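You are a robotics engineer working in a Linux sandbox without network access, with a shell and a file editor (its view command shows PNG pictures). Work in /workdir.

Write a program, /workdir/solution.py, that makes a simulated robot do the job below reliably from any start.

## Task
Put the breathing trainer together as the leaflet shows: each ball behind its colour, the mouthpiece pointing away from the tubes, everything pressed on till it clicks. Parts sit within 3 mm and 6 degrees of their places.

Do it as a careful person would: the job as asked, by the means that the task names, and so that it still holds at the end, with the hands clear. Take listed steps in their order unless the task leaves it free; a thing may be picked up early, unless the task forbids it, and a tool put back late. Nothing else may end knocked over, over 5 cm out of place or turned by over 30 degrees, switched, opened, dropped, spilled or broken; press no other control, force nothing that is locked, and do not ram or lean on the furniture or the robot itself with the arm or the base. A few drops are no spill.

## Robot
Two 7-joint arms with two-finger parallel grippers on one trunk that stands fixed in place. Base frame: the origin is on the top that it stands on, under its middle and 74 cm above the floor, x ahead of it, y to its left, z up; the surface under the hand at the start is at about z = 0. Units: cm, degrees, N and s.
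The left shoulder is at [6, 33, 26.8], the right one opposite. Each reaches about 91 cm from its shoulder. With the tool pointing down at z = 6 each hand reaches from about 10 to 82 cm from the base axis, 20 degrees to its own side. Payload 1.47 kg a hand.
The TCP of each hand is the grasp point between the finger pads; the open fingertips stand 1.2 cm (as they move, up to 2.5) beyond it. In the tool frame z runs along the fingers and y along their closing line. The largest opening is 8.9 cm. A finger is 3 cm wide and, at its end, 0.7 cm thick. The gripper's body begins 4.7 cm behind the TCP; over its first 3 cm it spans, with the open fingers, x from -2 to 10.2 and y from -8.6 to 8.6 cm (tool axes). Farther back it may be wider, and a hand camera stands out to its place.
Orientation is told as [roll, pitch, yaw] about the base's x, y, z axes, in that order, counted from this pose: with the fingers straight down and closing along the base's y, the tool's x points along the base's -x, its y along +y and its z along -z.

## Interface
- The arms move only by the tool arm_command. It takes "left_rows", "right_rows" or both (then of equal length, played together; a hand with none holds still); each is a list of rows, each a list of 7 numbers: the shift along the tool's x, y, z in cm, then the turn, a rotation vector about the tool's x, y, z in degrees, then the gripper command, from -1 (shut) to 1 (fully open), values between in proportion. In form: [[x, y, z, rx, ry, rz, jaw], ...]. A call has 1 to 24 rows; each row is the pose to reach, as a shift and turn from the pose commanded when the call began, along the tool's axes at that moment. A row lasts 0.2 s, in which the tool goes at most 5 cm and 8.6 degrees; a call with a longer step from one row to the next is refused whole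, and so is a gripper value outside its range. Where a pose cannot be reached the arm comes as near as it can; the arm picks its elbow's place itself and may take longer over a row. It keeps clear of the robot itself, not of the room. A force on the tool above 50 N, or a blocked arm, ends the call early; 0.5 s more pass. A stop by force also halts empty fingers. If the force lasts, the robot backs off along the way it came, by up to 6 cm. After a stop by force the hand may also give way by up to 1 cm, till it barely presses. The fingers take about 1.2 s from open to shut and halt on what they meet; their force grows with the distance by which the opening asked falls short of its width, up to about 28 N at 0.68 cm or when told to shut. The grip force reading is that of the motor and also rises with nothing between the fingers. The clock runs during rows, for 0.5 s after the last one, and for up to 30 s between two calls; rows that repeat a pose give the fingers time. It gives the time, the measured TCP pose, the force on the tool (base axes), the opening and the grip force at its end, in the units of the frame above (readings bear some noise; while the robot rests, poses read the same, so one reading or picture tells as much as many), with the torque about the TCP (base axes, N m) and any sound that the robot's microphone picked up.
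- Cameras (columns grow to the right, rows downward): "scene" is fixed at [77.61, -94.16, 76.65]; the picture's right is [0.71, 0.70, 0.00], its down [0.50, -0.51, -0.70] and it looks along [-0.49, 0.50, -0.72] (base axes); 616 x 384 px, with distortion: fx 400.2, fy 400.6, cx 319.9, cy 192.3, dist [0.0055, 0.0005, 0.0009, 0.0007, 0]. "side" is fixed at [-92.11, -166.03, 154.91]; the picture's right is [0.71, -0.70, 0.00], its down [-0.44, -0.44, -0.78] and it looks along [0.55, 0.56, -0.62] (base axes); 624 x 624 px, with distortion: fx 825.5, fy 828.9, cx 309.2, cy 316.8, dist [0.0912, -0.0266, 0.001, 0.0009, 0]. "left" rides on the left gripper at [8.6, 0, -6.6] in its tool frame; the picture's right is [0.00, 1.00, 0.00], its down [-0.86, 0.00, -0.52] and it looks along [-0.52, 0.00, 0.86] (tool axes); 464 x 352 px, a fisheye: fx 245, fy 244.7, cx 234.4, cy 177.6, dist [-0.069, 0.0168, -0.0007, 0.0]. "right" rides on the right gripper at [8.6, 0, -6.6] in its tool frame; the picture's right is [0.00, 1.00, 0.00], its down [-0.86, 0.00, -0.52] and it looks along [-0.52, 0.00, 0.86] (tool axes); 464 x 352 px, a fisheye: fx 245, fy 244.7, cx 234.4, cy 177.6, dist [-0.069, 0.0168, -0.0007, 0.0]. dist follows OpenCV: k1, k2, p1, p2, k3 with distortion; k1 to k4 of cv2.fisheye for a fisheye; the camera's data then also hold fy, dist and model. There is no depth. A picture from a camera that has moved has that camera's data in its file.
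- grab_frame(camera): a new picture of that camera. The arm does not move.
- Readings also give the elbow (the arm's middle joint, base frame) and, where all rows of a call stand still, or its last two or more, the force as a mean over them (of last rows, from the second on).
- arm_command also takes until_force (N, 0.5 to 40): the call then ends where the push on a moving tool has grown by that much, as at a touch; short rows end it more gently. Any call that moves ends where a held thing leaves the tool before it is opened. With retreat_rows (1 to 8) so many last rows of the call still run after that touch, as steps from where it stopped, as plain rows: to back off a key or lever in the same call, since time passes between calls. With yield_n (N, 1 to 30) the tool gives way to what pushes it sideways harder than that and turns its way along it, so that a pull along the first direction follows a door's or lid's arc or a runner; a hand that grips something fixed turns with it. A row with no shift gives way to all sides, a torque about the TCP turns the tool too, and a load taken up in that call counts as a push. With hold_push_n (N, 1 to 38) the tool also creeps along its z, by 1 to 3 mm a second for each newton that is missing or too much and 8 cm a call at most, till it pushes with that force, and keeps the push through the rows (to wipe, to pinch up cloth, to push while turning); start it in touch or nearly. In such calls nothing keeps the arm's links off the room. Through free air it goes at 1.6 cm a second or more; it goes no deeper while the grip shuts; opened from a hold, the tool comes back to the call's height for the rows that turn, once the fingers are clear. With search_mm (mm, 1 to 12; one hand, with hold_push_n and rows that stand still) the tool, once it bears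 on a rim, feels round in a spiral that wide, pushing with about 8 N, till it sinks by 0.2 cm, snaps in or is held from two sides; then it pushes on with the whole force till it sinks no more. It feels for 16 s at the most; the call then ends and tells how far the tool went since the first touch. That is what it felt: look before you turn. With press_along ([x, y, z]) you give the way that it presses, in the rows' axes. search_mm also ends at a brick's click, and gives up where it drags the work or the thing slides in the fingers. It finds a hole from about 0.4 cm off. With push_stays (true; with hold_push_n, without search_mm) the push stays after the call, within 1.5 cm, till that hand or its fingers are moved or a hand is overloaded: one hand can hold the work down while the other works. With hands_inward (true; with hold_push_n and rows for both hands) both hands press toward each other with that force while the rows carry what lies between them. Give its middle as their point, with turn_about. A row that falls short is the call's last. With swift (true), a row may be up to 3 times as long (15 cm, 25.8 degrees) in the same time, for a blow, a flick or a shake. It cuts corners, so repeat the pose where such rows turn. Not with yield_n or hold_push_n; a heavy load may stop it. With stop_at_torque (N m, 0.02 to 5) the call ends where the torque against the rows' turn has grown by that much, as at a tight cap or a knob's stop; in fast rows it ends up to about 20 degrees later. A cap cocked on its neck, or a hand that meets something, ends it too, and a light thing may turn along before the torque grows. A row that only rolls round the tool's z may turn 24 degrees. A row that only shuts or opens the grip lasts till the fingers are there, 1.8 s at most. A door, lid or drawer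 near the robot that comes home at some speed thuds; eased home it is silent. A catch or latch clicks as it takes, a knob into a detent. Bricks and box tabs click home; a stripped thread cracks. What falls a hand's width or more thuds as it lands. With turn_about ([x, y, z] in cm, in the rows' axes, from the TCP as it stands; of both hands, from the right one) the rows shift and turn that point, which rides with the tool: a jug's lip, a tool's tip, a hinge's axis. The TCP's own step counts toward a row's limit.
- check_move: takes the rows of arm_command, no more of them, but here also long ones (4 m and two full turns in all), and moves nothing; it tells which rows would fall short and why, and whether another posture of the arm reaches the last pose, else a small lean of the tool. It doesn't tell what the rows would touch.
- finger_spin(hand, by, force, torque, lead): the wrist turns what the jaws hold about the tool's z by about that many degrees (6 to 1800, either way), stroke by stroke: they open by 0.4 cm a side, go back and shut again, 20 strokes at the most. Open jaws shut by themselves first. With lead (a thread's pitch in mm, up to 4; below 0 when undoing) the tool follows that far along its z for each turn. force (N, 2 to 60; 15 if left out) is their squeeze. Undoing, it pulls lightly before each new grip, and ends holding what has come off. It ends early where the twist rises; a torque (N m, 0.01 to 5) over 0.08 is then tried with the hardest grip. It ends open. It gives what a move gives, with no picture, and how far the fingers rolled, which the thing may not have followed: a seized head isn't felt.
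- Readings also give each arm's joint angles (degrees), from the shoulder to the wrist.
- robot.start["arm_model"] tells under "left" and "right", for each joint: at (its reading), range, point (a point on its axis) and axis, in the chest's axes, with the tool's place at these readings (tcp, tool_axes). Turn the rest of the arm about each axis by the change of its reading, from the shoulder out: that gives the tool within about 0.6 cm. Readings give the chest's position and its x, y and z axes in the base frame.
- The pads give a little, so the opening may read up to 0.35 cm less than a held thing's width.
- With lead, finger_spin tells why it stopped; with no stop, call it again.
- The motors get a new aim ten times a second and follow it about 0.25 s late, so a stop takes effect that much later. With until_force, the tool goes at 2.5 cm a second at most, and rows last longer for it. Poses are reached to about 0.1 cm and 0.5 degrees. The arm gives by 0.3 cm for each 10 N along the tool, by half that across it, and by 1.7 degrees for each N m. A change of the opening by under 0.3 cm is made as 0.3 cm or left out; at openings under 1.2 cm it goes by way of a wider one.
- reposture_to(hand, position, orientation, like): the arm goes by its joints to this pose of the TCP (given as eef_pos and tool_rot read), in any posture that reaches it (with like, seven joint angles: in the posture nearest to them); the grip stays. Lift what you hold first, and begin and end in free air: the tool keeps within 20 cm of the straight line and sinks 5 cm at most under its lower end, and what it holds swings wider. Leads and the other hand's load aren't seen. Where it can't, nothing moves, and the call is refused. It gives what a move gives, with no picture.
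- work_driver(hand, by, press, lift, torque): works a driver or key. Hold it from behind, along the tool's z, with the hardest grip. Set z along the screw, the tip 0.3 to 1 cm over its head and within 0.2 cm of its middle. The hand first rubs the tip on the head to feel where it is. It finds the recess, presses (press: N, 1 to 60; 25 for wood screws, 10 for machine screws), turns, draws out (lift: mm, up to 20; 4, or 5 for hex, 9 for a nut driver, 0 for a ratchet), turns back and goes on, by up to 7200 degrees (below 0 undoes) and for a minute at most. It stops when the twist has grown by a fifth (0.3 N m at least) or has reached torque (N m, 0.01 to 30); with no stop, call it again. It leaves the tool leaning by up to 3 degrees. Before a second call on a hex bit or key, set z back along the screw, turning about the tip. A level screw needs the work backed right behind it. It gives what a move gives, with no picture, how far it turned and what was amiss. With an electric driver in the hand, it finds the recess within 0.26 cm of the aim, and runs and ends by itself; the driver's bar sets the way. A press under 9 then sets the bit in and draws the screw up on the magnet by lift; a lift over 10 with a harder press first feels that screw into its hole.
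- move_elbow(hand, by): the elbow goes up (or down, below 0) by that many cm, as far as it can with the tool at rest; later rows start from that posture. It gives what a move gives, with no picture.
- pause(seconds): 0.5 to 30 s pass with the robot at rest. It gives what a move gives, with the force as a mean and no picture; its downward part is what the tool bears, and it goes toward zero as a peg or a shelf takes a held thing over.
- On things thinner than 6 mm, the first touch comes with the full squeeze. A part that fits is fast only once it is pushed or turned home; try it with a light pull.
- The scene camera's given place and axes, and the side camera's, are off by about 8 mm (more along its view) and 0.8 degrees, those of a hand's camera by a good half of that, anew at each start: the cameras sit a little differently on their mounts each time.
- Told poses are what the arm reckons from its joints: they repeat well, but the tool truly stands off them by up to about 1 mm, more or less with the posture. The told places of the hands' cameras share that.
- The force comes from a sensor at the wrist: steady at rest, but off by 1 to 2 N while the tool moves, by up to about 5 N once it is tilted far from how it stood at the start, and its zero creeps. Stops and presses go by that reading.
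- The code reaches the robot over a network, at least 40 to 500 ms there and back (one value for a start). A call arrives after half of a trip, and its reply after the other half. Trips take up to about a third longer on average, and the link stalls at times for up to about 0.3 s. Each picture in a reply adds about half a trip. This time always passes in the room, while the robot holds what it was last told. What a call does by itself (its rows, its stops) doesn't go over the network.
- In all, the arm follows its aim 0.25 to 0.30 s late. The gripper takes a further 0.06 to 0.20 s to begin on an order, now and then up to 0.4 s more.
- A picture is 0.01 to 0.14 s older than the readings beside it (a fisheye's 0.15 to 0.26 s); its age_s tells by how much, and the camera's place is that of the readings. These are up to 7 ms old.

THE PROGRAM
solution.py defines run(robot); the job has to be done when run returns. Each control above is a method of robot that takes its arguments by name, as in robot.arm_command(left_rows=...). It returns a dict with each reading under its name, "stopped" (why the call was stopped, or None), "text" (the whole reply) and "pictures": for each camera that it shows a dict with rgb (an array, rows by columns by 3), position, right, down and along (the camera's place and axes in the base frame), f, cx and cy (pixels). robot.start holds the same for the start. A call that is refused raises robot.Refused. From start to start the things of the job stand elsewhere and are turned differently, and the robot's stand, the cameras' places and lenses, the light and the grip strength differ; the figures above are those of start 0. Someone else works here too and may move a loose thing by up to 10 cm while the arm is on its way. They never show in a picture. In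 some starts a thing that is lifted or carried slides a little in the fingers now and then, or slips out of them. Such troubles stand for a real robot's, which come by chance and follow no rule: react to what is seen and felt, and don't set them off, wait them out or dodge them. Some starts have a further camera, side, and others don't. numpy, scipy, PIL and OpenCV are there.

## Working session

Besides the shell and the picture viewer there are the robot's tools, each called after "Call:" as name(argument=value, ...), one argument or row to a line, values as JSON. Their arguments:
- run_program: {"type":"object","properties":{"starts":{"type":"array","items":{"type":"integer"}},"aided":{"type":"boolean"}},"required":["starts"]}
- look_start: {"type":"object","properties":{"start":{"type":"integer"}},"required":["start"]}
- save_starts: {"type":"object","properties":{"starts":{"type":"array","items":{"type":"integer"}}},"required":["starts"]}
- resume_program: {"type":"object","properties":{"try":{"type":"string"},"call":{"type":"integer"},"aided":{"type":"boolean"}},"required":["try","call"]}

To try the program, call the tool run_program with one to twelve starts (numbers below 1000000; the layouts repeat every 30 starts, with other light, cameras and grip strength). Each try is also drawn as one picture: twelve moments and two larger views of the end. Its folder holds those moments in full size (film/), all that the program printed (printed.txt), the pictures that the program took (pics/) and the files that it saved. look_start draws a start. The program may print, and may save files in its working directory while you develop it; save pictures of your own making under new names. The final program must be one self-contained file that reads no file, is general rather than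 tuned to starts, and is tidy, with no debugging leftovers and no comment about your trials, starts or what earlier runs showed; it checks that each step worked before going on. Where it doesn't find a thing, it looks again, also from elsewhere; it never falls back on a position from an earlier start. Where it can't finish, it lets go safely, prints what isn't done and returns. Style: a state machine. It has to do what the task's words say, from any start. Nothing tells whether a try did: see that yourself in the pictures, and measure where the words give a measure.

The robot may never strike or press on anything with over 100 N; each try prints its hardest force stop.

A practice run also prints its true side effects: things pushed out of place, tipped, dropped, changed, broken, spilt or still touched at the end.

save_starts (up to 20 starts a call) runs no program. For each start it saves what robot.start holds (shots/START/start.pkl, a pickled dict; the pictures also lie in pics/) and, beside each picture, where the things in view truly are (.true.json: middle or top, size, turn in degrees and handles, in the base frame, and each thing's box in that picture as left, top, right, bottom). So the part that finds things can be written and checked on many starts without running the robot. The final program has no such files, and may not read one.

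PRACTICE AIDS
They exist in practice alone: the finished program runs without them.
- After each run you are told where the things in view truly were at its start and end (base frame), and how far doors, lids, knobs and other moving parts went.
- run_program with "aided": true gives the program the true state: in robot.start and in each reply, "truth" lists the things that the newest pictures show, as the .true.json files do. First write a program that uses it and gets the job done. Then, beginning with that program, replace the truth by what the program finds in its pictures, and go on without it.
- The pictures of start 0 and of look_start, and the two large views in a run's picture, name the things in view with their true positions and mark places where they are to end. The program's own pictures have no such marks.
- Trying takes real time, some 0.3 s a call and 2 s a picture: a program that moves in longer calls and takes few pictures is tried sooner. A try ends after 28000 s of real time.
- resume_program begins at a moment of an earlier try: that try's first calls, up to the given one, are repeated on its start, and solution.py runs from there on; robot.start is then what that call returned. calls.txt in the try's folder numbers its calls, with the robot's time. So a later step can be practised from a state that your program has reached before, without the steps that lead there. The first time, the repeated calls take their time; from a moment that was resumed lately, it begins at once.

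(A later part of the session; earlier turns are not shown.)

```bash
cd /workdir; cat src/c_arm.py src/d_vision.py
```

```text
# ---------------------------------------------------------------- driving the arm

READING_TO_TOOL = np.diag([-1.0, 1.0, -1.0])
LEFT_PARK = {"position": [26.0, 60.0, 42.0], "orientation": [0.0, 0.0, -120.0]}
START_HEIGHT = 38.0
MOST_ROWS = 24
TOUCH = 6.0
GIVE = 0.05


class Dropped(Trouble):
    """The held part has left the fingers."""


def tool_pose(reading, hand):
    turn = Rotation.from_euler("xyz", reading[hand + "_tool_rot"], degrees=True).as_matrix()
    return pose(reading[hand + "_eef_pos"], turn @ READING_TO_TOOL)


def straight_rows(step, jaw, pace):
    count = int(max(norm(step[:3]) / pace, norm(step[3:]) / 6)) + 1
    return [[*map(float, step * (row + 1) / count), jaw] for row in range(count)]


class Arm:
    """The right arm and its latest readings. While it holds a part, every call checks the hold."""

    def __init__(self, robot):
        self.robot = robot
        self.jaw = 1.0
        self.held_width = None
        self.heard = ""
        self._note(robot.start)

    def _note(self, reply):
        self.tool = tool_pose(reply, "right")
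        self.joints = np.array(reply["right_joint angles"], float)
        self.gap = reply["right_finger_gap"]
        self.force = reply["right_ft_force"][2]
        self.heard += " ".join(re.findall(r"heard:.*", reply.get("text", "")))
        if self.held_width and self.gap < self.held_width - 0.7:
            self.held_width = None
            raise Dropped("the part slipped out of the fingers")
        return not reply.get("stopped")

    def _command(self, rows, **options):
        return self._note(self.robot.arm_command(right_rows=rows, **options))

    def rise_and_park_left(self):
        for hand in ("left", "right"):
            tool = tool_pose(self.robot.start, hand)
            rise = step_between(tool, shifted(tool, UP * max(START_HEIGHT - tool[2, 3], 0)))
            self._note(self.robot.arm_command(**{hand + "_rows": straight_rows(rise, 1.0, 2.5)}))
        self._note(self.robot.reposture_to(hand="left", **LEFT_PARK))

    def glide(self, goal, touch=None, pace=2.0):
        """Goes straight to a pose; False if a touch or a block ended the move."""
        options = {"until_force": touch} if touch else {}
        for _ in range(4):
            rows = straight_rows(step_between(self.tool, goal), self.jaw, pace)
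            if not self._command(rows[:MOST_ROWS], **options):
                return False
            if len(rows) <= MOST_ROWS:
                break
        return True

    def reach(self, goal, touch=None, within=0.25):
        """Goes straight to a pose and makes sure that it is there."""
        for _ in range(4):
            if not self.glide(goal, touch):
                raise Trouble("the hand met something on its way")
            miss = step_between(self.tool, goal)
            if norm(miss[:3]) < within and norm(miss[3:]) < 0.4 + 2 * within:
                return
        if norm(miss[:3]) > within + 0.2 or norm(miss[3:]) > 2.5:
            raise Trouble("the arm fell short of a pose")

    def land(self, goal):
        """Comes down gently on a pose; a light touch just short of it will do."""
        if self.glide(goal, TOUCH):
            self.reach(goal, TOUCH, within=0.15)
        elif apart(self.tool, goal) < 0.35:
            self.ease_off()
        else:
            raise Trouble("the hand met something on its way down")

    def _downward(self, depth, pace):
        way = -UP @ self.tool[:3, :3]
        return [[*map(float, way * part), 0, 0, 0, self.jaw]
                for part in np.linspace(0, depth, min(int(depth / pace), MOST_ROWS) + 1)[1:]]

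    def touch_down(self, depth):
        """Lowers the hand till what it holds rests on something."""
        if self._command(self._downward(depth, 0.06), until_force=2.5):
            raise Trouble("the part did not come to rest")

    def press(self, depth, force, feel_round):
        """Presses the held part straight down; True if it clicked."""
        self.heard = ""
        if feel_round:
            way = [float(part) for part in -UP @ self.tool[:3, :3]]
            self._command([[0, 0, 0, 0, 0, 0, self.jaw]] * 2, hold_push_n=min(force, 38), search_mm=5, press_along=way)
        else:
            self._command(self._downward(depth + force * GIVE, 0.1), until_force=min(force, 40))
        return bool(re.search("snap|click", self.heard))

    def ease_off(self):
        """Rises till the hand no longer presses."""
        for _ in range(3):
            if self.force > 3:
                self.glide(shifted(self.tool, UP * (self.force - 1) * GIVE * 0.7))

    def swing(self, joints):
        """Goes by the joints to a posture; False if the robot finds no way."""
        tool = link_poses(joints)[7]
        angles = Rotation.from_matrix(tool[:3, :3] @ READING_TO_TOOL).as_euler("xyz", degrees=True)
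        try:
            reply = self.robot.reposture_to(hand="right", position=tool[:3, 3].tolist(),
                                            orientation=angles.tolist(), like=joints.tolist())
        except self.robot.Refused:
            return False
        if not self._note(reply):
            raise Trouble("the arm was stopped in mid-swing")
        return True

    def open_to(self, gap):
        self.held_width = None
        self.jaw = float(min(gap / WIDEST_GAP, 1) * 2 - 1)
        self._command([[0, 0, 0, 0, 0, 0, self.jaw]] * 2)

    def close_on(self, width):
        self.jaw = -1.0
        self._command([[0, 0, 0, 0, 0, 0, self.jaw]] * 3)
        if not width - 0.5 < self.gap < width + 0.3:
            raise Trouble(f"the fingers closed to {self.gap:.1f} cm, not {width:.1f}")
        self.held_width = self.gap

    def wait(self, seconds):
        self._note(self.robot.pause(seconds=seconds))

    def picture(self):
        self.wait(0.5)
        return self.robot.grab_frame(camera="right")["pictures"]["right"]


# ---------------------------------------------------------------- pictures and fitting shapes to them

# How to get a channel from a white-balanced picture, the least step at an edge, and the least value inside it.
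Channel = namedtuple("Channel", "formula step inside", defaults=(-np.inf,))
CHANNELS = {
    "blue": Channel(lambda r, g, b: b - r, 0.10, 0.15),
    "tint": Channel(lambda r, g, b: (b - r).clip(-0.02, 0.16), 0.025),
    "ink": Channel(lambda r, g, b: 0.85 * b - 1.15 * r, 0.035),
    "red": Channel(lambda r, g, b: r - g - 1.5 * (g - b).clip(0), 0.10, 0.15),
    "orange": Channel(lambda r, g, b: np.minimum(2 * (r - g) - (g - b).clip(0), 2.5 * (g - b)), 0.10, 0.12),
    "yellow": Channel(lambda r, g, b: np.minimum(g - b - 0.6 * (r - g).clip(0), r - b), 0.07, 0.10),
    "green": Channel(lambda r, g, b: g - np.maximum(r, b), 0.06, 0.08),
    "paint": Channel(lambda r, g, b: np.maximum(r, g) - b, 0.12),
    "band": Channel(lambda r, g, b: g - r, 0.04),
    "white": Channel(lambda r, g, b: np.minimum(np.minimum(r, g), b), 0.10),
    "dark": Channel(lambda r, g, b: -b, 0.12),
}


class Lens:
    """What is learnt about the hand camera: its true seat on the mount, and its colour cast."""

    def __init__(self, start):
        self.mount = inv(tool_pose(start, "right")) @ told_camera(start["pictures"]["right"])
        self.offset = np.eye(4)
        self.cast = np.ones(3)


def told_camera(picture):
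    axes = np.c_[picture["right"], picture["down"], picture["along"]]
    return pose(picture["position"], Rotation.from_matrix(axes).as_matrix())


class View:
    """A picture of the hand camera. Its blockers are the (pose, body) pairs of the hand."""

    def __init__(self, picture, lens, gap):
        self.picture, self.lens = picture, lens
        self.told = told_camera(picture)
        self.tool = self.told @ inv(lens.mount)
        self.blockers = [(self.tool, body) for body in hand_bodies(round(gap, 1))]
        lit = ndimage.binary_opening(picture["rgb"].max(axis=2) < 22, iterations=3, border_value=1) == 0
        self.usable = ndimage.binary_erosion(lit, iterations=5).astype(np.float32)
        self.channels = {}

    @property
    def camera(self):
        return self.told @ self.lens.offset

    def channel(self, name):
        key = name, *self.lens.cast
        if key not in self.channels:
            rgb = (self.picture["rgb"] / self.lens.cast).astype(np.float32)
            rgb /= np.median(rgb[self.usable > 0].mean(axis=1))
            self.channels[key] = CHANNELS[name].formula(*rgb.transpose(2, 0, 1))
        return self.channels[key]

    def pixels(self, points, camera=None):
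        x, y, z = np.moveaxis(apply(inv(self.camera if camera is None else camera), points), -1, 0)
        aside = np.hypot(x, y) + 1e-9
        angle = np.minimum(np.arctan2(aside, z), 1.6)
        scale = angle * np.polyval([*self.picture["dist"][::-1], 1], angle ** 2) / aside
        return np.stack([self.picture["f"] * x * scale + self.picture["cx"],
                         self.picture["fy"] * y * scale + self.picture["cy"]], axis=-1)

    def shows(self, pixels):
        return read(self.usable, pixels) > 0.99


def read(image, pixels):
    """An image's values at some places between its pixels; 0 outside."""
    places = np.moveaxis(pixels, -1, 0)[::-1]
    return ndimage.map_coordinates(image, places, order=1, prefilter=False)


class Body:
    """A convex piece of a thing. With a channel, its outline is an edge to look for."""

    ridge = False

    def __init__(self, cloud, channel=None, clear=False):
        hull = ConvexHull(np.vstack(cloud))
        self.channel, self.clear = channel, clear
        self.planes = np.unique(hull.equations.round(5), axis=0)
        self.centre = hull.points[hull.vertices].mean(axis=0)
        self.size = norm(hull.points - self.centre, axis=1).max()
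        face, corner = np.nonzero(hull.neighbors > np.arange(len(hull.neighbors))[:, None])
        self.faces = hull.equations[face], hull.equations[hull.neighbors[face, corner]]
        self.ends = [hull.points[hull.simplices[face, (corner + k) % 3]] for k in (1, 2)]

    def edges(self, eye):
        """The two ends and the outward direction of each piece of the outline."""
        on_outline = (self.faces[0] @ np.r_[eye, 1] > 0) != (self.faces[1] @ np.r_[eye, 1] > 0)
        first, second = (ends[on_outline] for ends in self.ends)
        outward = unit(np.cross(second - first, first - eye))
        return first, second, outward * np.sign(((first - self.centre) * outward).sum(axis=1))[:, None]

    def met_at(self, eye, points, grown):
        """Where the rays from the eye to some points enter the body: 1 at the point, infinite if never."""
        rays = points - eye
        result = np.full(len(points), np.inf)
        near = norm(np.cross(unit(rays), self.centre - eye), axis=1) < self.size + 2 * abs(grown)
        if near.any():
            slope = rays[near] @ self.planes[:, :3].T + 1e-12
            crossing = (grown - self.planes @ np.r_[eye, 1]) / slope
            enter = np.where(slope < 0, crossing, -np.inf).max(axis=1)
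            leave = np.where(slope > 0, crossing, np.inf).min(axis=1)
            result[near] = np.where((enter < leave) & (leave > 0), enter, np.inf)
        return result


class Ring:
    """A circle on a thing: the rim of a flat "spot", a band's "top" or "bottom", or a thin "line"."""

    def __init__(self, style, channel, radius, z, x=0.0, y=0.0):
        self.channel, self.ridge = channel, style == "line"
        self.points = circle(radius, z, x, y)
        radial, axial = circle(1.0), np.tile(UP, (len(self.points), 1))
        self.outward = {"top": axial, "bottom": -axial}.get(style, radial)
        self.facing = {"spot": axial, "line": None}.get(style, radial)

    def edges(self, eye):
        seen = slice(None) if self.facing is None else (unit(eye - self.points) * self.facing).sum(axis=1) > 0.2
        return self.points[seen], np.roll(self.points, 1, axis=0)[seen], self.outward[seen]


def corners(xs, ys, zs):
    return np.array([(x, y, z) for x in xs for y in ys for z in zs], float)


@lru_cache(maxsize=None)
def hand_bodies(gap):
    half, tip = gap / 2, tip_reach(gap)
    width = (-PAD_HALF_WIDTH, PAD_HALF_WIDTH)
    bodies = [Body([corners((-2.2, 2.2), (-5, 5), (-4.7, -9))])]
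    for side in (1, -1):
        root = corners(width, (side * half, side * (half + 1.8)), (tip - 3.8,))
        bodies.append(Body([root, corners(width, (side * half, side * (half + 0.8)), (tip,))]))
        bodies.append(Body([root, corners(width, (side * 0.8, side * (4.9 + 0.81 * half)), (-3.2 - 0.67 * half, -8))]))
    return bodies


def unblocked(eye, points, blockers, channel=None, grown=0.15):
    """Which points are neither hidden by a blocker nor seen against one of the same channel."""
    free = np.ones(len(points), bool)
    for frame, body in blockers:
        blends = channel is not None and body.channel == channel
        if blends or not body.clear:
            to_body = inv(frame)
            met = body.met_at(apply(to_body, eye), apply(to_body, points), grown)
            free &= met > (1e9 if blends else 1 - 2 * abs(grown) / norm(points - eye, axis=1))
    return free


def bodies_at(frame, shape):
    return [(frame, piece) for piece in shape if isinstance(piece, Body)]


def edge_points(piece, shape, eye, spacing):
    """Points on a piece's edge as seen from the eye, a given angle apart, with the ways along and out."""
    first, second, outward = piece.edges(eye)
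    if not len(first):
        return first, second, outward
    lengths = np.r_[0, norm(unit(first - eye) - unit(second - eye), axis=1).cumsum()]
    count = int(np.clip(lengths[-1] / spacing, 10, 120))
    along = np.interp((np.arange(count) + 0.5) / count * lengths[-1], lengths, np.arange(len(lengths)))
    index = along.astype(int)
    direction = second[index] - first[index]
    points = first[index] + direction * (along - index)[:, None]
    own = [pair for pair in bodies_at(np.eye(4), shape) if pair[1] is not piece]
    keep = unblocked(eye, points, own, piece.channel, -0.04 if isinstance(piece, Ring) else 0.03)
    return points[keep], unit(direction)[keep], outward[index][keep]


def edge_samples(piece, shape, frame, view, blockers):
    """Points on a piece's edge that the view shows: in the thing's frame, in the picture, and their normals."""
    eye = view.camera[:3, 3]
    points, direction, outward = edge_points(piece, shape, apply(inv(frame), eye), 0.01)
    here, ahead, outside = view.pixels(apply(frame, [points, points + 0.01 * direction, points + 0.01 * outward]))
    normals = unit((ahead - here)[:, ::-1] * (1, -1))
    normals *= np.where(((outside - here) * normals).sum(axis=1) < 0, -1, 1)[:, None]
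    keep = view.shows(here) & unblocked(eye, apply(frame, points), view.blockers + blockers, piece.channel)
    return points[keep], here[keep], normals[keep]


def edge_offsets(view, piece, pixels, normals, span):
    """How far along each normal the edge lies in the picture; NaN where there is none."""
    steps = np.arange(-span - 4, span + 4.1, 0.5)
    profiles = read(view.channel(piece.channel), pixels[:, None] + normals[:, None] * steps[:, None])
    if piece.ridge:
        smooth = ndimage.gaussian_filter1d(profiles, 1.8, axis=1, mode="nearest")
        flanks = np.roll(smooth, 7, axis=1), np.roll(smooth, -7, axis=1)
        is_line = smooth - np.maximum(*flanks) > 0.3 * (smooth - np.minimum(*flanks))
        response = (smooth - sum(flanks) / 2) * np.where(ndimage.maximum_filter1d(is_line, 3, axis=1), 1.5, 0)
    else:
        response = -ndimage.gaussian_filter1d(profiles, 1.6, axis=1, order=1, mode="nearest") * 5
    before, middle, after = response[:, 7:-9], response[:, 8:-8], response[:, 9:-7]
    peaks = (middle >= before) & (middle > after) & (middle > CHANNELS[piece.channel].step)
    peaks &= profiles[:, 4:-12] > CHANNELS[piece.channel].inside
    best = np.argmax(peaks * middle * (1 - 0.6 * (steps[8:-8] / span) ** 2), axis=1)
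    before, middle, after, found = (a[np.arange(len(best)), best] for a in (before, middle, after, peaks))
    fraction = 0.25 * (before - after) / np.minimum(before - 2 * middle + after, -1e-9)
    return np.where(found, steps[8:-8][best] + fraction, np.nan)


def small_move(values):
    return pose(values[:3], rot_vector(values[3:]))


# score: the share of the expected edges that were found in place; seen: how many points were tried.
Fit = namedtuple("Fit", "pose score seen")


def fit_shape(shape, guess, views, freedom, blockers=(), spans=(8, 4, 2), pivot=None, calibrate=False):
    """Moves a shape till its edges lie on those in the views.

    freedom tells how far it is expected to shift along and turn about the pivot's axes.
    With calibrate, the camera's seat on its mount is corrected as well.
    """
    if pivot is None:
        pivot = pose(apply(guess, shape[0].centre))
    lens = views[0].lens
    spread = np.r_[freedom, np.array([0.4, 0.4, 0.4, 0.5, 0.5, 0.5]) * calibrate]
    scales = np.diag(spread)[:, spread > 0]
    values, first_offset = np.zeros(scales.shape[1]), lens.offset

    def poses(values):
        change = scales @ values
        return pivot @ small_move(change[:6]) @ inv(pivot) @ guess, first_offset @ small_move(change[6:])

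    def misses(values):
        frame, offset = poses(values)
        return np.concatenate([((view.pixels(apply(frame, points), view.told @ offset) - found) * normals).sum(axis=1)
                               for view, points, found, normals in matches])

    for span in spans:
        frame, matches, owners = poses(values)[0], [], []
        for view in views:
            parts = []
            for number, piece in enumerate(shape):
                if piece.channel:
                    points, pixels, normals = edge_samples(piece, shape, frame, view, list(blockers))
                    if len(points):
                        offsets = edge_offsets(view, piece, pixels, normals, span)
                        parts.append((points, pixels + normals * offsets[:, None], normals))
                        owners += [number] * len(points)
            if parts:
                matches.append((view, *map(np.vstack, zip(*parts))))
        if len(owners) < 8:
            return Fit(guess, 0.0, 0)
        for _ in range(3):
            miss = misses(values)
            slopes = np.nan_to_num([(misses(values + 1e-3 * e) - miss) * 1e3 for e in np.eye(len(values))]).T
            miss = np.nan_to_num(miss)
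            weighted = slopes.T / (1 + (4 * miss / span) ** 2)
            values = values - np.linalg.solve(weighted @ slopes + np.eye(len(values)), weighted @ miss + values)
        lens.offset = poses(values)[1]
    hits = np.bincount(owners, np.nan_to_num(abs(misses(values)), nan=9) < 1.0)
    tried = np.bincount(owners).clip(1e-9)
    score = np.exp(np.average(np.log(0.15 + hits / tried), weights=np.sqrt(tried))) - 0.15
    return Fit(poses(values)[0], score, len(owners))


class Grid:
    """Square cells over a part of the table."""

    def __init__(self, low, high, cell):
        self.cell = cell
        self.x, self.y = np.meshgrid(np.arange(low[0], high[0], cell), np.arange(low[1], high[1], cell), indexing="ij")

    def points(self, z=0.0):
        return np.dstack([self.x, self.y, np.full(self.x.shape, z)])

    def project(self, view, image, z):
        """An image laid on the level plane at a height, and how well the view shows each cell."""
        points, eye = self.points(z), view.camera[:3, 3]
        pixels = view.pixels(points)
        shown = view.shows(pixels)
        shown[shown] = unblocked(eye, points[shown], view.blockers)
        return read(image, pixels), shown * (30 / norm(points - eye, axis=2)) ** 4

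    def contrast(self, image, inner, outers, enough):
        """For a stencil at each cell: the share of its inner points that stand out from their outer ones."""
        steps = np.round(np.array([inner, *outers]) / self.cell).astype(int)
        edge, (rows, columns) = abs(steps).max(), image.shape
        padded = np.pad(image, edge, mode="edge")
        total = np.zeros(image.shape, np.float32)
        for group in steps.transpose(1, 0, 2) + edge:
            inside, *outside = (padded[i:i + rows, j:j + columns] for i, j in group)
            total += (inside - np.maximum(outside[0], outside[-1])).clip(-enough / 4, enough)
        return total / (enough * len(inner))

    def peaks(self, scores, count, least):
        """The (x, y, layer) of the highest separate peaks in a stack of score maps."""
        best = scores.max(axis=0)
        rows, columns = np.nonzero((best == ndimage.maximum_filter(best, int(3 / self.cell))) & (best > least))
        order = np.argsort(-best[rows, columns])[:count]
        return [(self.x[i, j], self.y[i, j], scores[:, i, j].argmax()) for i, j in zip(rows[order], columns[order])]


def likely_poses(shape, rest, views, low, high):
    """Poses at which the pictures, laid on a level plane, show the outline that the shape has from above."""
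    piece = shape[rest.cue]
    eye = apply(inv(rest.pose), 100 * UP)
    edges = [edge_points(other, shape, eye, 0.003) for other in shape if other.channel == piece.channel]
    points, _, outward = (np.vstack(arrays) for arrays in zip(*edges))
    chosen = np.linspace(0, len(points) - 1, min(len(points), 24)).astype(int)
    points, outward = apply(rest.pose, points[chosen]), unit(outward[chosen] @ rest.pose[:2, :3].T)
    depths = (0, -0.3, 0.3) if piece.ridge else (-0.6, 1.2)
    grid = Grid(low, high, 0.12 if piece.ridge else 0.35)
    stencil = np.array([points[:, :2] + depth * outward for depth in depths])
    yaws = np.arange(0, rest.period, 10 if rest.period == 180 else 20) if rest.period else [0]
    scores, weights = np.zeros((len(yaws), *grid.x.shape)), 0.03
    for view in views:
        image, weight = grid.project(view, view.channel(piece.channel), np.median(points[:, 2]))
        if weight.max() > 0.05:
            weights = weights + weight
            for layer, yaw in zip(scores, yaws):
                inner, *outers = stencil @ rot_z(yaw)[:2, :2].T
                layer += weight * grid.contrast(image, inner, outers, 2 * CHANNELS[piece.channel].step)
    turns = (0, 180) if rest.period == 180 else (0,)
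    return [level(x, y, 0, yaws[layer] + turn) @ rest.pose
            for x, y, layer in grid.peaks(scores / weights, 6 if piece.ridge else 4, 0.25) for turn in turns]
```

```bash
cd /workdir; cat src/e_parts.py src/f_scene.py
```

```text
# ---------------------------------------------------------------- the parts

# A way to lie on the table: the pose, the piece to look for, and the turn after which that looks the same.
Rest = namedtuple("Rest", "pose cue period")
# A way to be held. closing is None for any diameter; sink is how far the fingertips pass the point.
Grip = namedtuple("Grip", "point closing width sink")
# least_score: what a fit must reach to be believed; form: "round", "ball" or None;
# entry: how deep the part goes into its seat; force: what it takes to make it click.
Kind = namedtuple("Kind", "name shape solids rests least_score grips form entry force",
                  defaults=((), None, 0.0, 0.0))

COLOURS = ("red", "yellow", "green")
SOCKETS = ((-4.9, 2.4), (-1.1, 2.4), (2.7, 2.4))
DOTS = ((-4.9, -0.22), (-1.1, -0.22), (2.34, -0.22))
PORT = (4.8, -3.0)
POST = (5.7, 2.4)
PLATE_TOP = 1.46
TRAY_TOP = 0.65
ALONG_X, ALONG_Y, ALONG_Z = np.eye(3)


def drum(*levels):
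    """The rings of a round body, from (radius, height) pairs."""
    return [circle(radius, z) for radius, z in levels]


def dome(radius, z, height, angles):
    return [(radius * np.cos(angle), z + height * np.sin(angle)) for angle in np.radians(angles)]


def spout(*ovals):
    """The rings of the mouthpiece's spout, from (half width, half height, distance) triples."""
    axis = pose((0, 0, 2.0), rot_vector((82, 0, 0)))
    return [apply(axis, circle(1, z) * (a, b, 1)) for a, b, z in ovals]


def tipped(angle, centre, height):
    """A pose tipped about y, with a point of the part at that height over the origin."""
    return pose((0, 0, height), rot_y(angle)) @ pose(-np.array(centre))


BASE = Kind(
    "base",
    [Body([corners((-7.54, 7.54), (-5.34, 5.34), (0.45, PLATE_TOP))], "blue"),
     Body([corners((-0.75, 0.75), (-1.25, 1.25), (PLATE_TOP, 13.03)) + (*POST, 0)], "blue"),
     Body([circle(0.5, z, *POST) for z in (13.0, 13.7)], "blue"),
     Ring("spot", "dark", 0.9, 2.7, *PORT),
     *(Ring("spot", "paint", 0.47, PLATE_TOP, *dot) for dot in DOTS)],
    [box(15.2, 10.8, 0, 1.5), box(11.2, 3.6, 0, 2.1, *SOCKETS[1]), cylinder(1.35, 0, 2.7, *PORT),
     box(1.6, 2.7, 0, 13.7, *POST)],
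    [Rest(level(), 0, 180)], 0.55, [Grip((*POST, 10.5), ALONG_Y, 2.6, 1.5)])
TRAY = Kind(
    "tray", [Body([corners((-9, 9), (-7, 7), (0, TRAY_TOP))], "white")], [box(18, 14, 0, 0.6)],
    [Rest(level(), 0, 180)], 0.45)
TUBE = Kind(
    "tube", [Body(drum((1.35, 0), (1.35, 11.5)), "tint", clear=True), Ring("line", "ink", 1.42, 10.42)],
    [cylinder(1.4, 0, 11.5)],
    [Rest(level(z=TRAY_TOP), 1, 0), Rest(tipped(90, (0, 0, 5.75), 1.4), 0, 180)], 0.33,
    [Grip((0, 0, 10.5), None, 2.8, 2.2), Grip((0, 0, 9.5), None, 2.8, 0.5)], "round", 0.45, 17)
BALLS = {colour: Kind(
    colour + " ball", [Body(drum(*dome(1.02, 0, 1.02, np.arange(-82.5, 90, 15))), colour)],
    [cylinder(1.05, -1.05, 1.05)], [Rest(level(z=TRAY_TOP + 1.05), 0, 0), Rest(level(z=1.05), 0, 0)], 0.6,
    [Grip((0, 0, 0), None, 2.1, 0.6)], "ball") for colour in COLOURS}
COVER = Kind(
    "cover", [Body([corners((-7.07, 7.07), (-1.96, 1.96), (0, 1.8))], "blue"), Ring("spot", "white", 0.82, 1.8, POST[0])],
    [box(14.2, 4, 0, 1.8)], [Rest(level(), 0, 180)], 0.6,
    [Grip((0, 0, 0.9), ALONG_Y, 4.0, 0.6)], None, 1.25, 20)
FILTER = Kind(
    "filter",
    [Body(drum((1.9, 1.38), (1.9, 2.62)), "white"), Body(drum((0.86, 0), (0.86, 3.82)), "white"),
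     Ring("bottom", "band", 1.9, 1.68), Ring("top", "band", 1.9, 2.2), Ring("spot", "dark", 0.53, 3.82)],
    [cylinder(1.9, 1.3, 2.6), cylinder(0.86, 0, 3.85)],
    [Rest(level(), 0, 0), Rest(tipped(52, (0, 0, 1.92), 1.86), 0, 360)], 0.5,
    [Grip((0, 0, 1.92), None, 3.8, 1.0)], "round", 1.1, 17)
MOUTHPIECE = Kind(
    "mouthpiece",
    [Body(drum((1.23, 0), *dome(1.23, 2.35, 0.7, (0, 20, 40, 60, 80))), "orange"),
     Body(spout((1.04, 0.52, 0.3), (1.07, 0.57, 3.33)), "orange")],
    [cylinder(1.25, 0, 3.1), box(2.2, 3.4, 1.5, 3.05, 0, -1.7)],
    [Rest(level(), 0, 360), *(Rest(tipped(angle, (0, -1.05, 1.55), 1.25), 0, 360) for angle in (-94, 94))], 0.5,
    [Grip((0, 0, 1.5), ALONG_X, 2.5, 1.0), Grip((0, -1.05, 2.2), ALONG_Y, 4.6, 0.6),
     Grip((0, 0, 1.5), ALONG_Z, 3.1, 0.6)], None, 1.0, 12)


class Step:
    """A step of the leaflet: a part's seat in the base's frame, and the pose at which it is let go."""

    def __init__(self, name, kind, seat, drop=0.0):
        self.name, self.kind, self.seat, self.release = name, kind, seat, shifted(seat, UP * drop)


def leaflet_steps(colours):
    """The steps in their order, given the colours of the dots in front of the sockets."""
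    return [
        *(Step(f"tube behind the {colour} dot", TUBE, level(*socket, 1.65)) for colour, socket in zip(colours, SOCKETS)),
        *(Step(f"{colour} ball", BALLS[colour], level(*socket, 2.7), 11.5) for colour, socket in zip(colours, SOCKETS)),
        Step("cover", COVER, level(0, POST[1], 12.5)),
        Step("filter", FILTER, level(*PORT, 1.55)),
        Step("mouthpiece", MOUTHPIECE, level(*PORT, 4.4))]


# ---------------------------------------------------------------- what is on the table

TABLE_AREA = ((-6.0, -96.0), (72.0, 36.0))
SURE_TABLE = ((12.0, -48.0), (42.0, -2.0))
TALLEST = 14.5
LEAFLET_WIDTH = 42.0
LEAFLET_TILT = 30.3
LEAFLET_LENGTH = 31.0
UNKNOWN_LEAFLET = box(60, 160, 0, 27, 72, -30)
ON_TABLE = (1.0, 1.0, 0.4, 0, 0, 10)


def colour_cast(views):
    """The table's colour as the camera renders it; the pictures are divided by it."""
    cells = Grid(*SURE_TABLE, 1.0).points().reshape(-1, 3)
    samples = []
    for view in views:
        pixels = view.pixels(cells)
        pixels = pixels[view.shows(pixels) & unblocked(view.camera[:3, 3], cells, view.blockers)].astype(int)
        samples.append(view.picture["rgb"][pixels[:, 1], pixels[:, 0]] + 1.0)
    colours = np.vstack(samples)
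    return np.median(colours / colours.mean(axis=1, keepdims=True), axis=0)


def bare_table(grid, views):
    """The cells that some view shows as part of the table's wide, even top."""
    (x0, y0), (x1, y1) = SURE_TABLE
    seeds = (grid.x > x0) & (grid.x < x1) & (grid.y > y0) & (grid.y < y1)
    bare, patches = np.zeros(seeds.shape, bool), []
    for view in views:
        shades = np.log(view.picture["rgb"] + 8.0).transpose(2, 0, 1)
        even = np.max([ndimage.gaussian_gradient_magnitude(shade, 1.3) for shade in shades], axis=0) < 0.016
        even &= abs(view.channel("blue")) < 0.12
        labels = ndimage.label(ndimage.binary_opening(even, iterations=2))[0]
        labels, weight = grid.project(view, labels.astype(np.float32), 0.0)
        patches.append(np.where((weight > 0.04) & (labels == labels.round()), labels, 0).astype(int))
    for labels in patches * 2:
        votes = np.bincount(labels[seeds | bare], minlength=labels.max() + 1)
        votes[0] = 0
        bare |= (votes > max(0.25 * votes.max(), 40))[labels]
    return bare


def leaflet_solid(grid, bare):
    """The leaflet, found as a long straight border of the bare table, or None.

    The solid runs on to the left, where other stands may be.
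    """
    along = np.linspace(-0.5, 0.5, 21) * (LEAFLET_WIDTH - 2)
    end = LEAFLET_WIDTH / 2
    inner = [(x, y) for x in (0, 1, 5) for y in along]
    outer = [(x, y) for x in (-1, -2, -2) for y in along]
    for side in (1, -1):
        inner += [(x, side * (end - 1.5)) for x in range(1, 8)]
        outer += [(x, side * (end + 2)) for x in range(1, 8)]
    yaws = np.arange(-24, 25, 2)
    scores = np.array([grid.contrast(1.0 - bare, inner @ turn.T, [outer @ turn.T], 1.0)
                       for turn in rot_z(yaws)[:, :2, :2]])
    for x, y, layer in grid.peaks(scores * (grid.x > 33) * (grid.x < 58), 1, 0.5):
        sheet = level(x, y, 0, yaws[layer]) @ pose(turn=rot_y(LEAFLET_TILT))
        return put(sheet, [box(12, LEAFLET_WIDTH + 42, 0, LEAFLET_LENGTH, 6, 20)])[0]
    return None


class Thing:
    def __init__(self, kind, frame):
        self.kind, self.pose = kind, frame

    @property
    def centre(self):
        return apply(self.pose, self.kind.shape[0].centre)


class Scene:
    """Where things are, as far as that is known. Seated parts ride on the base."""

    def __init__(self):
        self.grid = Grid(*TABLE_AREA, 0.75)
        self.bare = np.zeros(self.grid.x.shape, bool)
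        self.leaflet = UNKNOWN_LEAFLET
        self.loose = []
        self.seated = []
        self.last_seen = {}

    def of_kind(self, kind):
        return [thing for thing in self.loose if thing.kind is kind]

    def things(self, *without):
        things = [thing for thing in self.loose if thing not in without]
        return things + [Thing(step.kind, base.pose @ step.seat)
                         for base in things if base.kind is BASE for step in self.seated]

    def solids(self, *without):
        return ROBOT_SOLIDS + [self.leaflet] + [
            solid for thing in self.things(*without) for solid in put(thing.pose, thing.kind.solids)]

    def overhead(self):
        """The obstacles for moves that pass over everything on the table, wherever it may be by now."""
        return Obstacles(ROBOT_SOLIDS + [self.leaflet, box(300, 300, -5, TALLEST)])

    def blockers(self, *without):
        return [pair for thing in self.things(*without) if thing.kind is not TRAY
                for pair in bodies_at(thing.pose, thing.kind.shape)]

    def add(self, thing):
        """Notes a thing; the table under it counts as bare for when it has gone."""
        self.loose.append(thing)
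        self.bare |= Obstacles(put(thing.pose, thing.kind.solids)).distance(self.grid.points(0.5)) < 2.5

    def clearance(self, without):
        """For each cell: how far it is from anything that stands on the table, and from the table's edge."""
        to_unknown = ndimage.distance_transform_edt(np.pad(self.bare, 1))[1:-1, 1:-1] * self.grid.cell
        return np.minimum(to_unknown, Obstacles(self.solids(without)).distance(self.grid.points(0.5)))

    def map_table(self, views):
        self.bare = bare_table(self.grid, views)
        self.leaflet = leaflet_solid(self.grid, self.bare) or UNKNOWN_LEAFLET

    def fit(self, thing, views, spans):
        """Fits a thing to the views nearest to it; it may shift on the table and turn about the vertical."""
        spins = not (thing.kind.form and abs(thing.pose[2, 2]) > 0.95)
        freedom = np.multiply(ON_TABLE, (1, 1, thing.kind is not BASE or thing not in self.loose, 1, 1, spins))
        nearest = sorted(views, key=lambda view: apart(view.camera, thing.pose))[:3]
        blockers = [pair for pair in self.blockers() if pair[0] is not thing.pose]
        return fit_shape(thing.kind.shape, thing.pose, nearest, freedom, blockers, spans)

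    def track(self, thing, views):
        """Corrects a thing's pose by the views; False if the last of them does not show it there."""
        fit = self.fit(thing, views[-1:], (10, 5, 2))
        if not believable(thing.kind, fit):
            return False
        if len(views) > 1:
            joint = self.fit(thing, views, (6, 3, 2))
            fit = joint if joint.score > 0.75 * fit.score else fit
        thing.pose = fit.pose
        return True

    def spot(self, kind, views, area):
        """The things of a kind that the views show and that are not noted yet, the likeliest first."""
        fits = [self.fit(Thing(kind, guess), views, (6, 4, 2))
                for rest in kind.rests for guess in likely_poses(kind.shape, rest, views, *area)]
        known, found = [thing for thing in self.things() if thing.kind is kind], []
        for fit in sorted(fits, key=lambda fit: -fit.score):
            thing = Thing(kind, shifted(fit.pose, -UP * fit.pose[2, 3]) if kind is BASE else fit.pose)
            if believable(kind, fit) and all(norm(thing.centre - other.centre) > 2.6 for other in known + found):
                found.append(thing)
        return found

    def update(self, views, area, wanted):
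        """Brings an area up to date: forgets what has gone, and looks for what is missing of each kind."""
        for kind, count in wanted if views else ():
            for thing in self.of_kind(kind):
                if (area[0] < thing.centre[:2]).all() and (thing.centre[:2] < area[1]).all():
                    fit = self.fit(thing, views, (6, 4, 2))
                    if fit.seen > 60 and fit.score < kind.least_score / 2:
                        self.loose.remove(thing)
                        self.last_seen[kind.name] = thing.centre
            missing = count - len(self.of_kind(kind))
            for thing in self.spot(kind, views, area)[:missing] if missing > 0 else ():
                self.add(thing)

    def misfit(self, step, views):
        """How a seated part lies in the views: the fit, and its shift and turn from the seat."""
        seat = self.of_kind(BASE)[0].pose @ step.seat
        blockers = [pair for pair in self.blockers() if not np.allclose(pair[0], seat)]
        turns = np.multiply((2, 2, 0 if step.kind.form else 4), step.kind.form != "ball")
        fit = fit_shape(step.kind.shape, seat, views, (0.2, 0.2, 0.3, *turns), blockers, (5, 3, 2))
        return fit, step_between(seat, fit.pose)


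def believable(kind, fit):
    return fit.score > kind.least_score and fit.seen >= 20
```

```bash
cd /workdir; cat src/g_plan.py
```

```text
# ---------------------------------------------------------------- planning

WAY_ROOM = 2.0
LEANS = (0, 11, -11, 22, -22, 31, -31, 40, -40, -52, -58)
MOST_LEAN = 62
MOST_SLIDE = 0.9
OPENING = 1.6
RELEASE = 1.0


def room_at(joints, balls, obstacles):
    tool = link_poses(joints)[7]
    return min(hand_room([tool], balls, obstacles)[0], arm_room(joints, balls, obstacles))


def swing_is_clear(start, end, balls, obstacles):
    """Whether the straight way in joint space stays near the straight line and clear of everything."""
    postures = np.linspace(start, end, int(abs(end - start).max() / 4) + 4)
    tools = np.array([link_poses(joints)[7] for joints in postures])
    track = tools[:, :3, 3]
    if norm(track - np.linspace(track[0], track[-1], len(track)), axis=1).max() > 17:
        return False
    if track[:, 2].min() < min(track[0, 2], track[-1, 2]) - 3:
        return False
    room = np.minimum(hand_room(tools, balls, obstacles), [arm_room(q, balls, obstacles) for q in postures])
    return room.min() > min(WAY_ROOM, room[0], room[-1]) - 0.2


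def way_stations(start, goal):
    """Postures to go by when the direct swing is not clear, in their order."""
    def above(joints):
        return posture(shifted(link_poses(joints)[7], 10 * UP))

    def raised(joints):
        heading = bearing(link_poses(joints)[7][:3, 3] - SHOULDER)
        return np.r_[heading, RAISED_JOINTS, np.clip(joints[6] + heading - joints[0] - joints[2], -160, 160)]

    first, last = raised(start), raised(goal)
    return [q for q in (above(start), first, (first + last) / 2, last, above(goal), goal) if q is not None]


def travel(arm, goal, balls, obstacles):
    """Swings the arm to a posture, by as few stations as keep it clear."""
    ahead = way_stations(arm.joints, goal)

    def leads_on(index):
        return index == len(ahead) - 1 or any(
            swing_is_clear(ahead[index], ahead[later], balls, obstacles) and leads_on(later)
            for later in range(len(ahead) - 1, index, -1))

    while ahead:
        for index in reversed(range(len(ahead))):
            if swing_is_clear(arm.joints, ahead[index], balls, obstacles) and leads_on(index):
                if arm.swing(ahead[index]):
                    del ahead[:index + 1]
                    break
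        else:
            raise Trouble("there is no clear way for the arm")


def view_pose(target, heading, distance, slant):
    """The tool pose from which the camera sees a point, clear above the fingers in its picture."""
    turn = tool_turn(heading, slant - 23)
    eye = target + rot_z(heading) @ rot_y(slant) @ UP * distance
    return pose(eye - turn @ CAMERA[:3, 3], turn)


def view_posture(target, heading, distance, slant, balls, obstacles):
    """A clear posture for looking at a point from about that heading, or None."""
    options = []
    for farther in (0, 5, 10):
        for aside in range(-180, 180, 15):
            joints = posture(view_pose(target, heading + aside, distance + farther, slant))
            if joints is not None and room_at(joints, balls, obstacles) > 1.5:
                options.append((abs(aside) / 40 + farther / 4 + strain(joints), joints))
    return min(options, key=lambda option: option[0])[1] if options else None


# A visit: the hand swings to the hover posture, goes straight down to the tool pose, and comes back up.
# part is the pose of the part that is taken or left there.
Visit = namedtuple("Visit", "tool part hover cost")
Route = namedtuple("Route", "kind grip pick place cost")
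Plan = namedtuple("Plan", "thing route to_seat")


def slides(lean, sink, height):
    """How far off the pads' middle to take a point so that their low corner stays less than a height under it."""
    if not lean:
        return 0.0, 0.6, -0.6
    angle = np.radians(abs(lean))
    least = max(PAD_HALF_WIDTH + (sink * np.cos(angle) - height) / np.sin(angle), 0)
    return [-np.sign(lean) * slide for slide in (least, least + 0.4) if slide < MOST_SLIDE]


def grasps(kind, frame):
    """(cost, grip, tool pose) for each way to take a part with a level closing line, the plainest first."""
    options, bottom = [], max(skin(put(frame, kind.solids))[:, 2].min(), 0)
    for rank, grip in enumerate(kind.grips):
        closing = np.cross(frame[:3, 2], UP) if grip.closing is None else frame[:3, :3] @ grip.closing
        if abs(closing[2]) > 0.2:
            continue
        headings = np.arange(0, 360, 15) if norm(closing) < 0.2 else bearing(closing) + np.array([90, -90])
        contact = apply(frame, grip.point)
        for lean in LEANS:
            for heading, slide in product(headings, slides(lean, grip.sink, contact[2] - bottom - 0.16)):
                tool = pose(contact, tool_turn(heading, lean)) @ pose((slide, 0, grip.sink - tip_reach(grip.width)))
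                options.append((rank + abs(lean) / 25 + 1.5 * abs(slide), grip, tool))
    return sorted(options, key=lambda option: option[0])


def laden(gap, kind, hold):
    """Balls that fill the hand together with what it holds."""
    points = skin(put(hold, kind.solids))
    return np.vstack([hand_balls(gap), np.c_[points, np.zeros(len(points)), np.full(len(points), 0.2)]])


def rise_for(tool, balls, height):
    """How far a tool must rise for the hand and its load to pass over that height."""
    return height + 1.5 - (apply(tool, balls[:, :3])[:, 2] - balls[:, 3]).min()


def carry_height(kind):
    return 3.5 if kind.name == BASE.name else TALLEST


def plan_visit(tool, kind, frame, grip, opening, obstacles):
    """The visit to a tool pose, or None if the hand or the arm has no room for it."""
    fingers = np.vstack([hand_balls(grip.width), hand_balls(grip.width + opening)])
    if between(tool[:3, 2], -UP) > MOST_LEAN or hand_room([tool], fingers, obstacles)[0] < 0:
        return None
    rise = max(rise_for(tool, laden(grip.width, kind, inv(tool) @ frame), carry_height(kind)),
               rise_for(tool, fingers, TALLEST), 3.5)
    postures = [posture(shifted(tool, UP * z)) for z in (-0.5, rise / 2, rise)]
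    if any(joints is None for joints in postures) or abs(np.diff(postures, axis=0)).max() > 45:
        return None
    room = min(hand_room([shifted(tool, UP * z) for z in np.linspace(0, rise, 9)], fingers, obstacles).min(),
               *(arm_room(joints, fingers, obstacles) for joints in postures))
    if room < 0:
        return None
    return Visit(tool, frame, postures[-1], strain(np.array(postures)).max() + 2 * max(1 - room, 0) ** 2)


def like_poses(kind, goal, hold):
    """The poses in which a held part fills the same place as at the goal."""
    spins = range(0, 360, 15)
    if kind.form == "ball":
        return [pose(goal[:3, 3], tool_turn(spin, lean) @ hold[:3, :3]) for spin in spins for lean in LEANS[:3]]
    return [goal @ level(yaw=spin) for spin in spins] if kind.form == "round" else [goal]


def plan_place(kind, grip, hold, goal, obstacles):
    """The best visit that brings a held part to a goal, or None."""
    visits = (plan_visit(frame @ inv(hold), kind, frame, grip, RELEASE, obstacles)
              for frame in like_poses(kind, goal, hold))
    return cheapest(visit._replace(cost=visit.cost + (between(visit.tool[:3, 2], -UP) / 30) ** 2)
                    for visit in visits if visit)


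def plan_picks(kind, frame, obstacles, failed=()):
    """The best pick for each different hold, as routes without a place. Picks like the failed ones are shunned."""
    best = {}
    for cost, grip, tool in grasps(kind, frame):
        first_column = {"ball": 3, "round": 2}.get(kind.form, 0)
        likeness = (grip.width, *(inv(tool) @ frame)[:3, first_column:].round(1).flat)
        pick = plan_visit(tool, kind, frame, grip, OPENING, obstacles)
        if pick:
            cost += pick.cost + 3 * sum(norm(step_between(tool, other)) < 25 for other in failed)
            if likeness not in best or cost < best[likeness].cost:
                best[likeness] = Route(kind, grip, pick, None, cost)
    return sorted(best.values(), key=lambda route: route.cost)


def plan_route(picks, goal, obstacles):
    """The best way to go on from one of the picks to a goal, or None."""
    best = None
    for route in picks:
        if best and route.cost >= best.cost:
            break
        place = plan_place(route.kind, route.grip, inv(route.pick.tool) @ route.pick.part, goal, obstacles)
        if place and (not best or route.cost + place.cost < best.cost):
            best = route._replace(place=place, cost=route.cost + place.cost)
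    return best


def can_grip(kind, frame, opening, obstacles):
    return any(plan_visit(tool, kind, frame, grip, opening, obstacles) for _, grip, tool in grasps(kind, frame))


def free_poses(scene, kind, near, without=None):
    """Upright poses on bare table for a part, the handiest first."""
    grid, clearance = scene.grid, scene.clearance(without)
    outline = skin(kind.solids)
    upright = level(z=-outline[:, 2].min())
    outline = np.unique(outline[:, :2].round(), axis=0)
    spots = grid.points()[::4, ::4, :2][clearance[::4, ::4] > 3]
    handiness = abs(norm(spots - SHOULDER[:2], axis=1) - 30) / 8 + norm(spots - near[:2], axis=1) / 15
    options = []
    for yaw in (0,) if kind.form else range(0, 360, 30):
        cells = (spots[:, None] + outline @ rot_z(yaw)[:2, :2].T - TABLE_AREA[0]) / grid.cell
        room = read(clearance, cells[..., ::-1]).min(axis=1)
        costs = handiness + (5 - room).clip(0) / 1.5
        options += [(cost, *spot, yaw) for cost, spot in zip(costs[room > 1], spots[room > 1])]
    return [level(x, y, 0, yaw) @ upright for _, x, y, yaw in sorted(options)]


def plan_regrasp(scene, thing, picks, goal):
    """The route to a spot from which a new hold can bring a part to the goal, or a step nearer to that."""
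    kind, obstacles = thing.kind, Obstacles(scene.solids(thing))
    spots = free_poses(scene, kind, thing.centre, thing)[:12 if kind.form else 96]

    def ways_to_stand(picks, spots):
        for spot in spots:
            route = plan_route(picks, spot, obstacles)
            onward = route and plan_route(plan_picks(kind, spot, obstacles), goal, obstacles)
            if onward:
                yield route._replace(cost=route.cost + onward.cost)

    def ways_to_turn():
        for spot, turn in zip(spots, cycle((0, 90, 180, 270) if kind.form else (0,))):
            lying = level(*spot[:2, 3], 0, bearing(spot[:3, 0]) + turn) @ shifted(thing.pose, thing.centre * (-1, -1, 0))
            route = plan_route(picks, lying, obstacles)
            onward = route and cheapest(ways_to_stand(plan_picks(kind, lying, obstacles), spots[:12]), 2)
            if onward:
                yield route._replace(cost=route.cost + onward.cost)

    return cheapest(ways_to_stand(picks, spots), 6) or cheapest(ways_to_turn(), 5)


def cheapest(options, count=None):
    return min(islice(options, count), key=lambda option: option.cost, default=None)


def assembly(steps):
    """The base and the parts of some steps, as one part."""
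    solids = BASE.solids + [solid for step in steps for solid in put(step.seat, step.kind.solids)]
    covered = [step for step in steps if step.kind is COVER]
    grips = [grip._replace(point=apply(step.seat, grip.point)) for step in covered for grip in COVER.grips]
    return BASE._replace(solids=solids, grips=grips or BASE.grips)


def is_roomy(scene, frame, steps, margin):
    """Whether the hand has room for all steps that are left, with the base at this pose."""
    fixed = [solid._replace(radius=solid.radius + margin) for solid in ROBOT_SOLIDS + [scene.leaflet]]
    return all(can_grip(step.kind._replace(grips=step.kind.grips[:1]), frame @ step.release, RELEASE,
                        Obstacles(fixed + put(frame, assembly(steps[:number]).solids)))
               for number, step in reversed(list(enumerate(steps))) if number >= len(scene.seated))


def plan_base_move(scene, base, thing, steps, failed):
    """The route that brings the base to where the rest of the job, and the next part, can be got at."""
    kind, obstacles, bystanders = assembly(scene.seated), Obstacles(scene.solids(base)), scene.solids(base, thing)
    picks = plan_picks(kind, base.pose, obstacles, failed)
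    for spot in free_poses(scene, kind, base.centre, base)[:300]:
        route = plan_route(picks, spot, obstacles)
        if route and is_roomy(scene, spot, steps, 2.5) and can_grip(
                thing.kind, thing.pose, OPENING, Obstacles(bystanders + put(spot, kind.solids))):
            return route
    return None


def plan_next(scene, thing, steps, failed):
    """What to move next, by which route, and whether that ends in the part's seat; None if nothing helps."""
    base = scene.of_kind(BASE)[0]
    goal = base.pose @ steps[len(scene.seated)].release
    obstacles = Obstacles(scene.solids(thing))
    picks = plan_picks(thing.kind, thing.pose, obstacles, failed)
    if not (picks and is_roomy(scene, base.pose, steps, 1.0)):
        route = plan_base_move(scene, base, thing, steps, failed)
        if route:
            return Plan(base, route, False)
    route = plan_route(picks, goal, obstacles)
    if not route or between(route.place.tool[:3, 2], -UP) > 40:
        detour = plan_regrasp(scene, thing, picks, goal)
        if detour and not (route and thing.pose[2, 2] > 0.95):
            return Plan(thing, detour, False)
    return route and Plan(thing, route, True)
```

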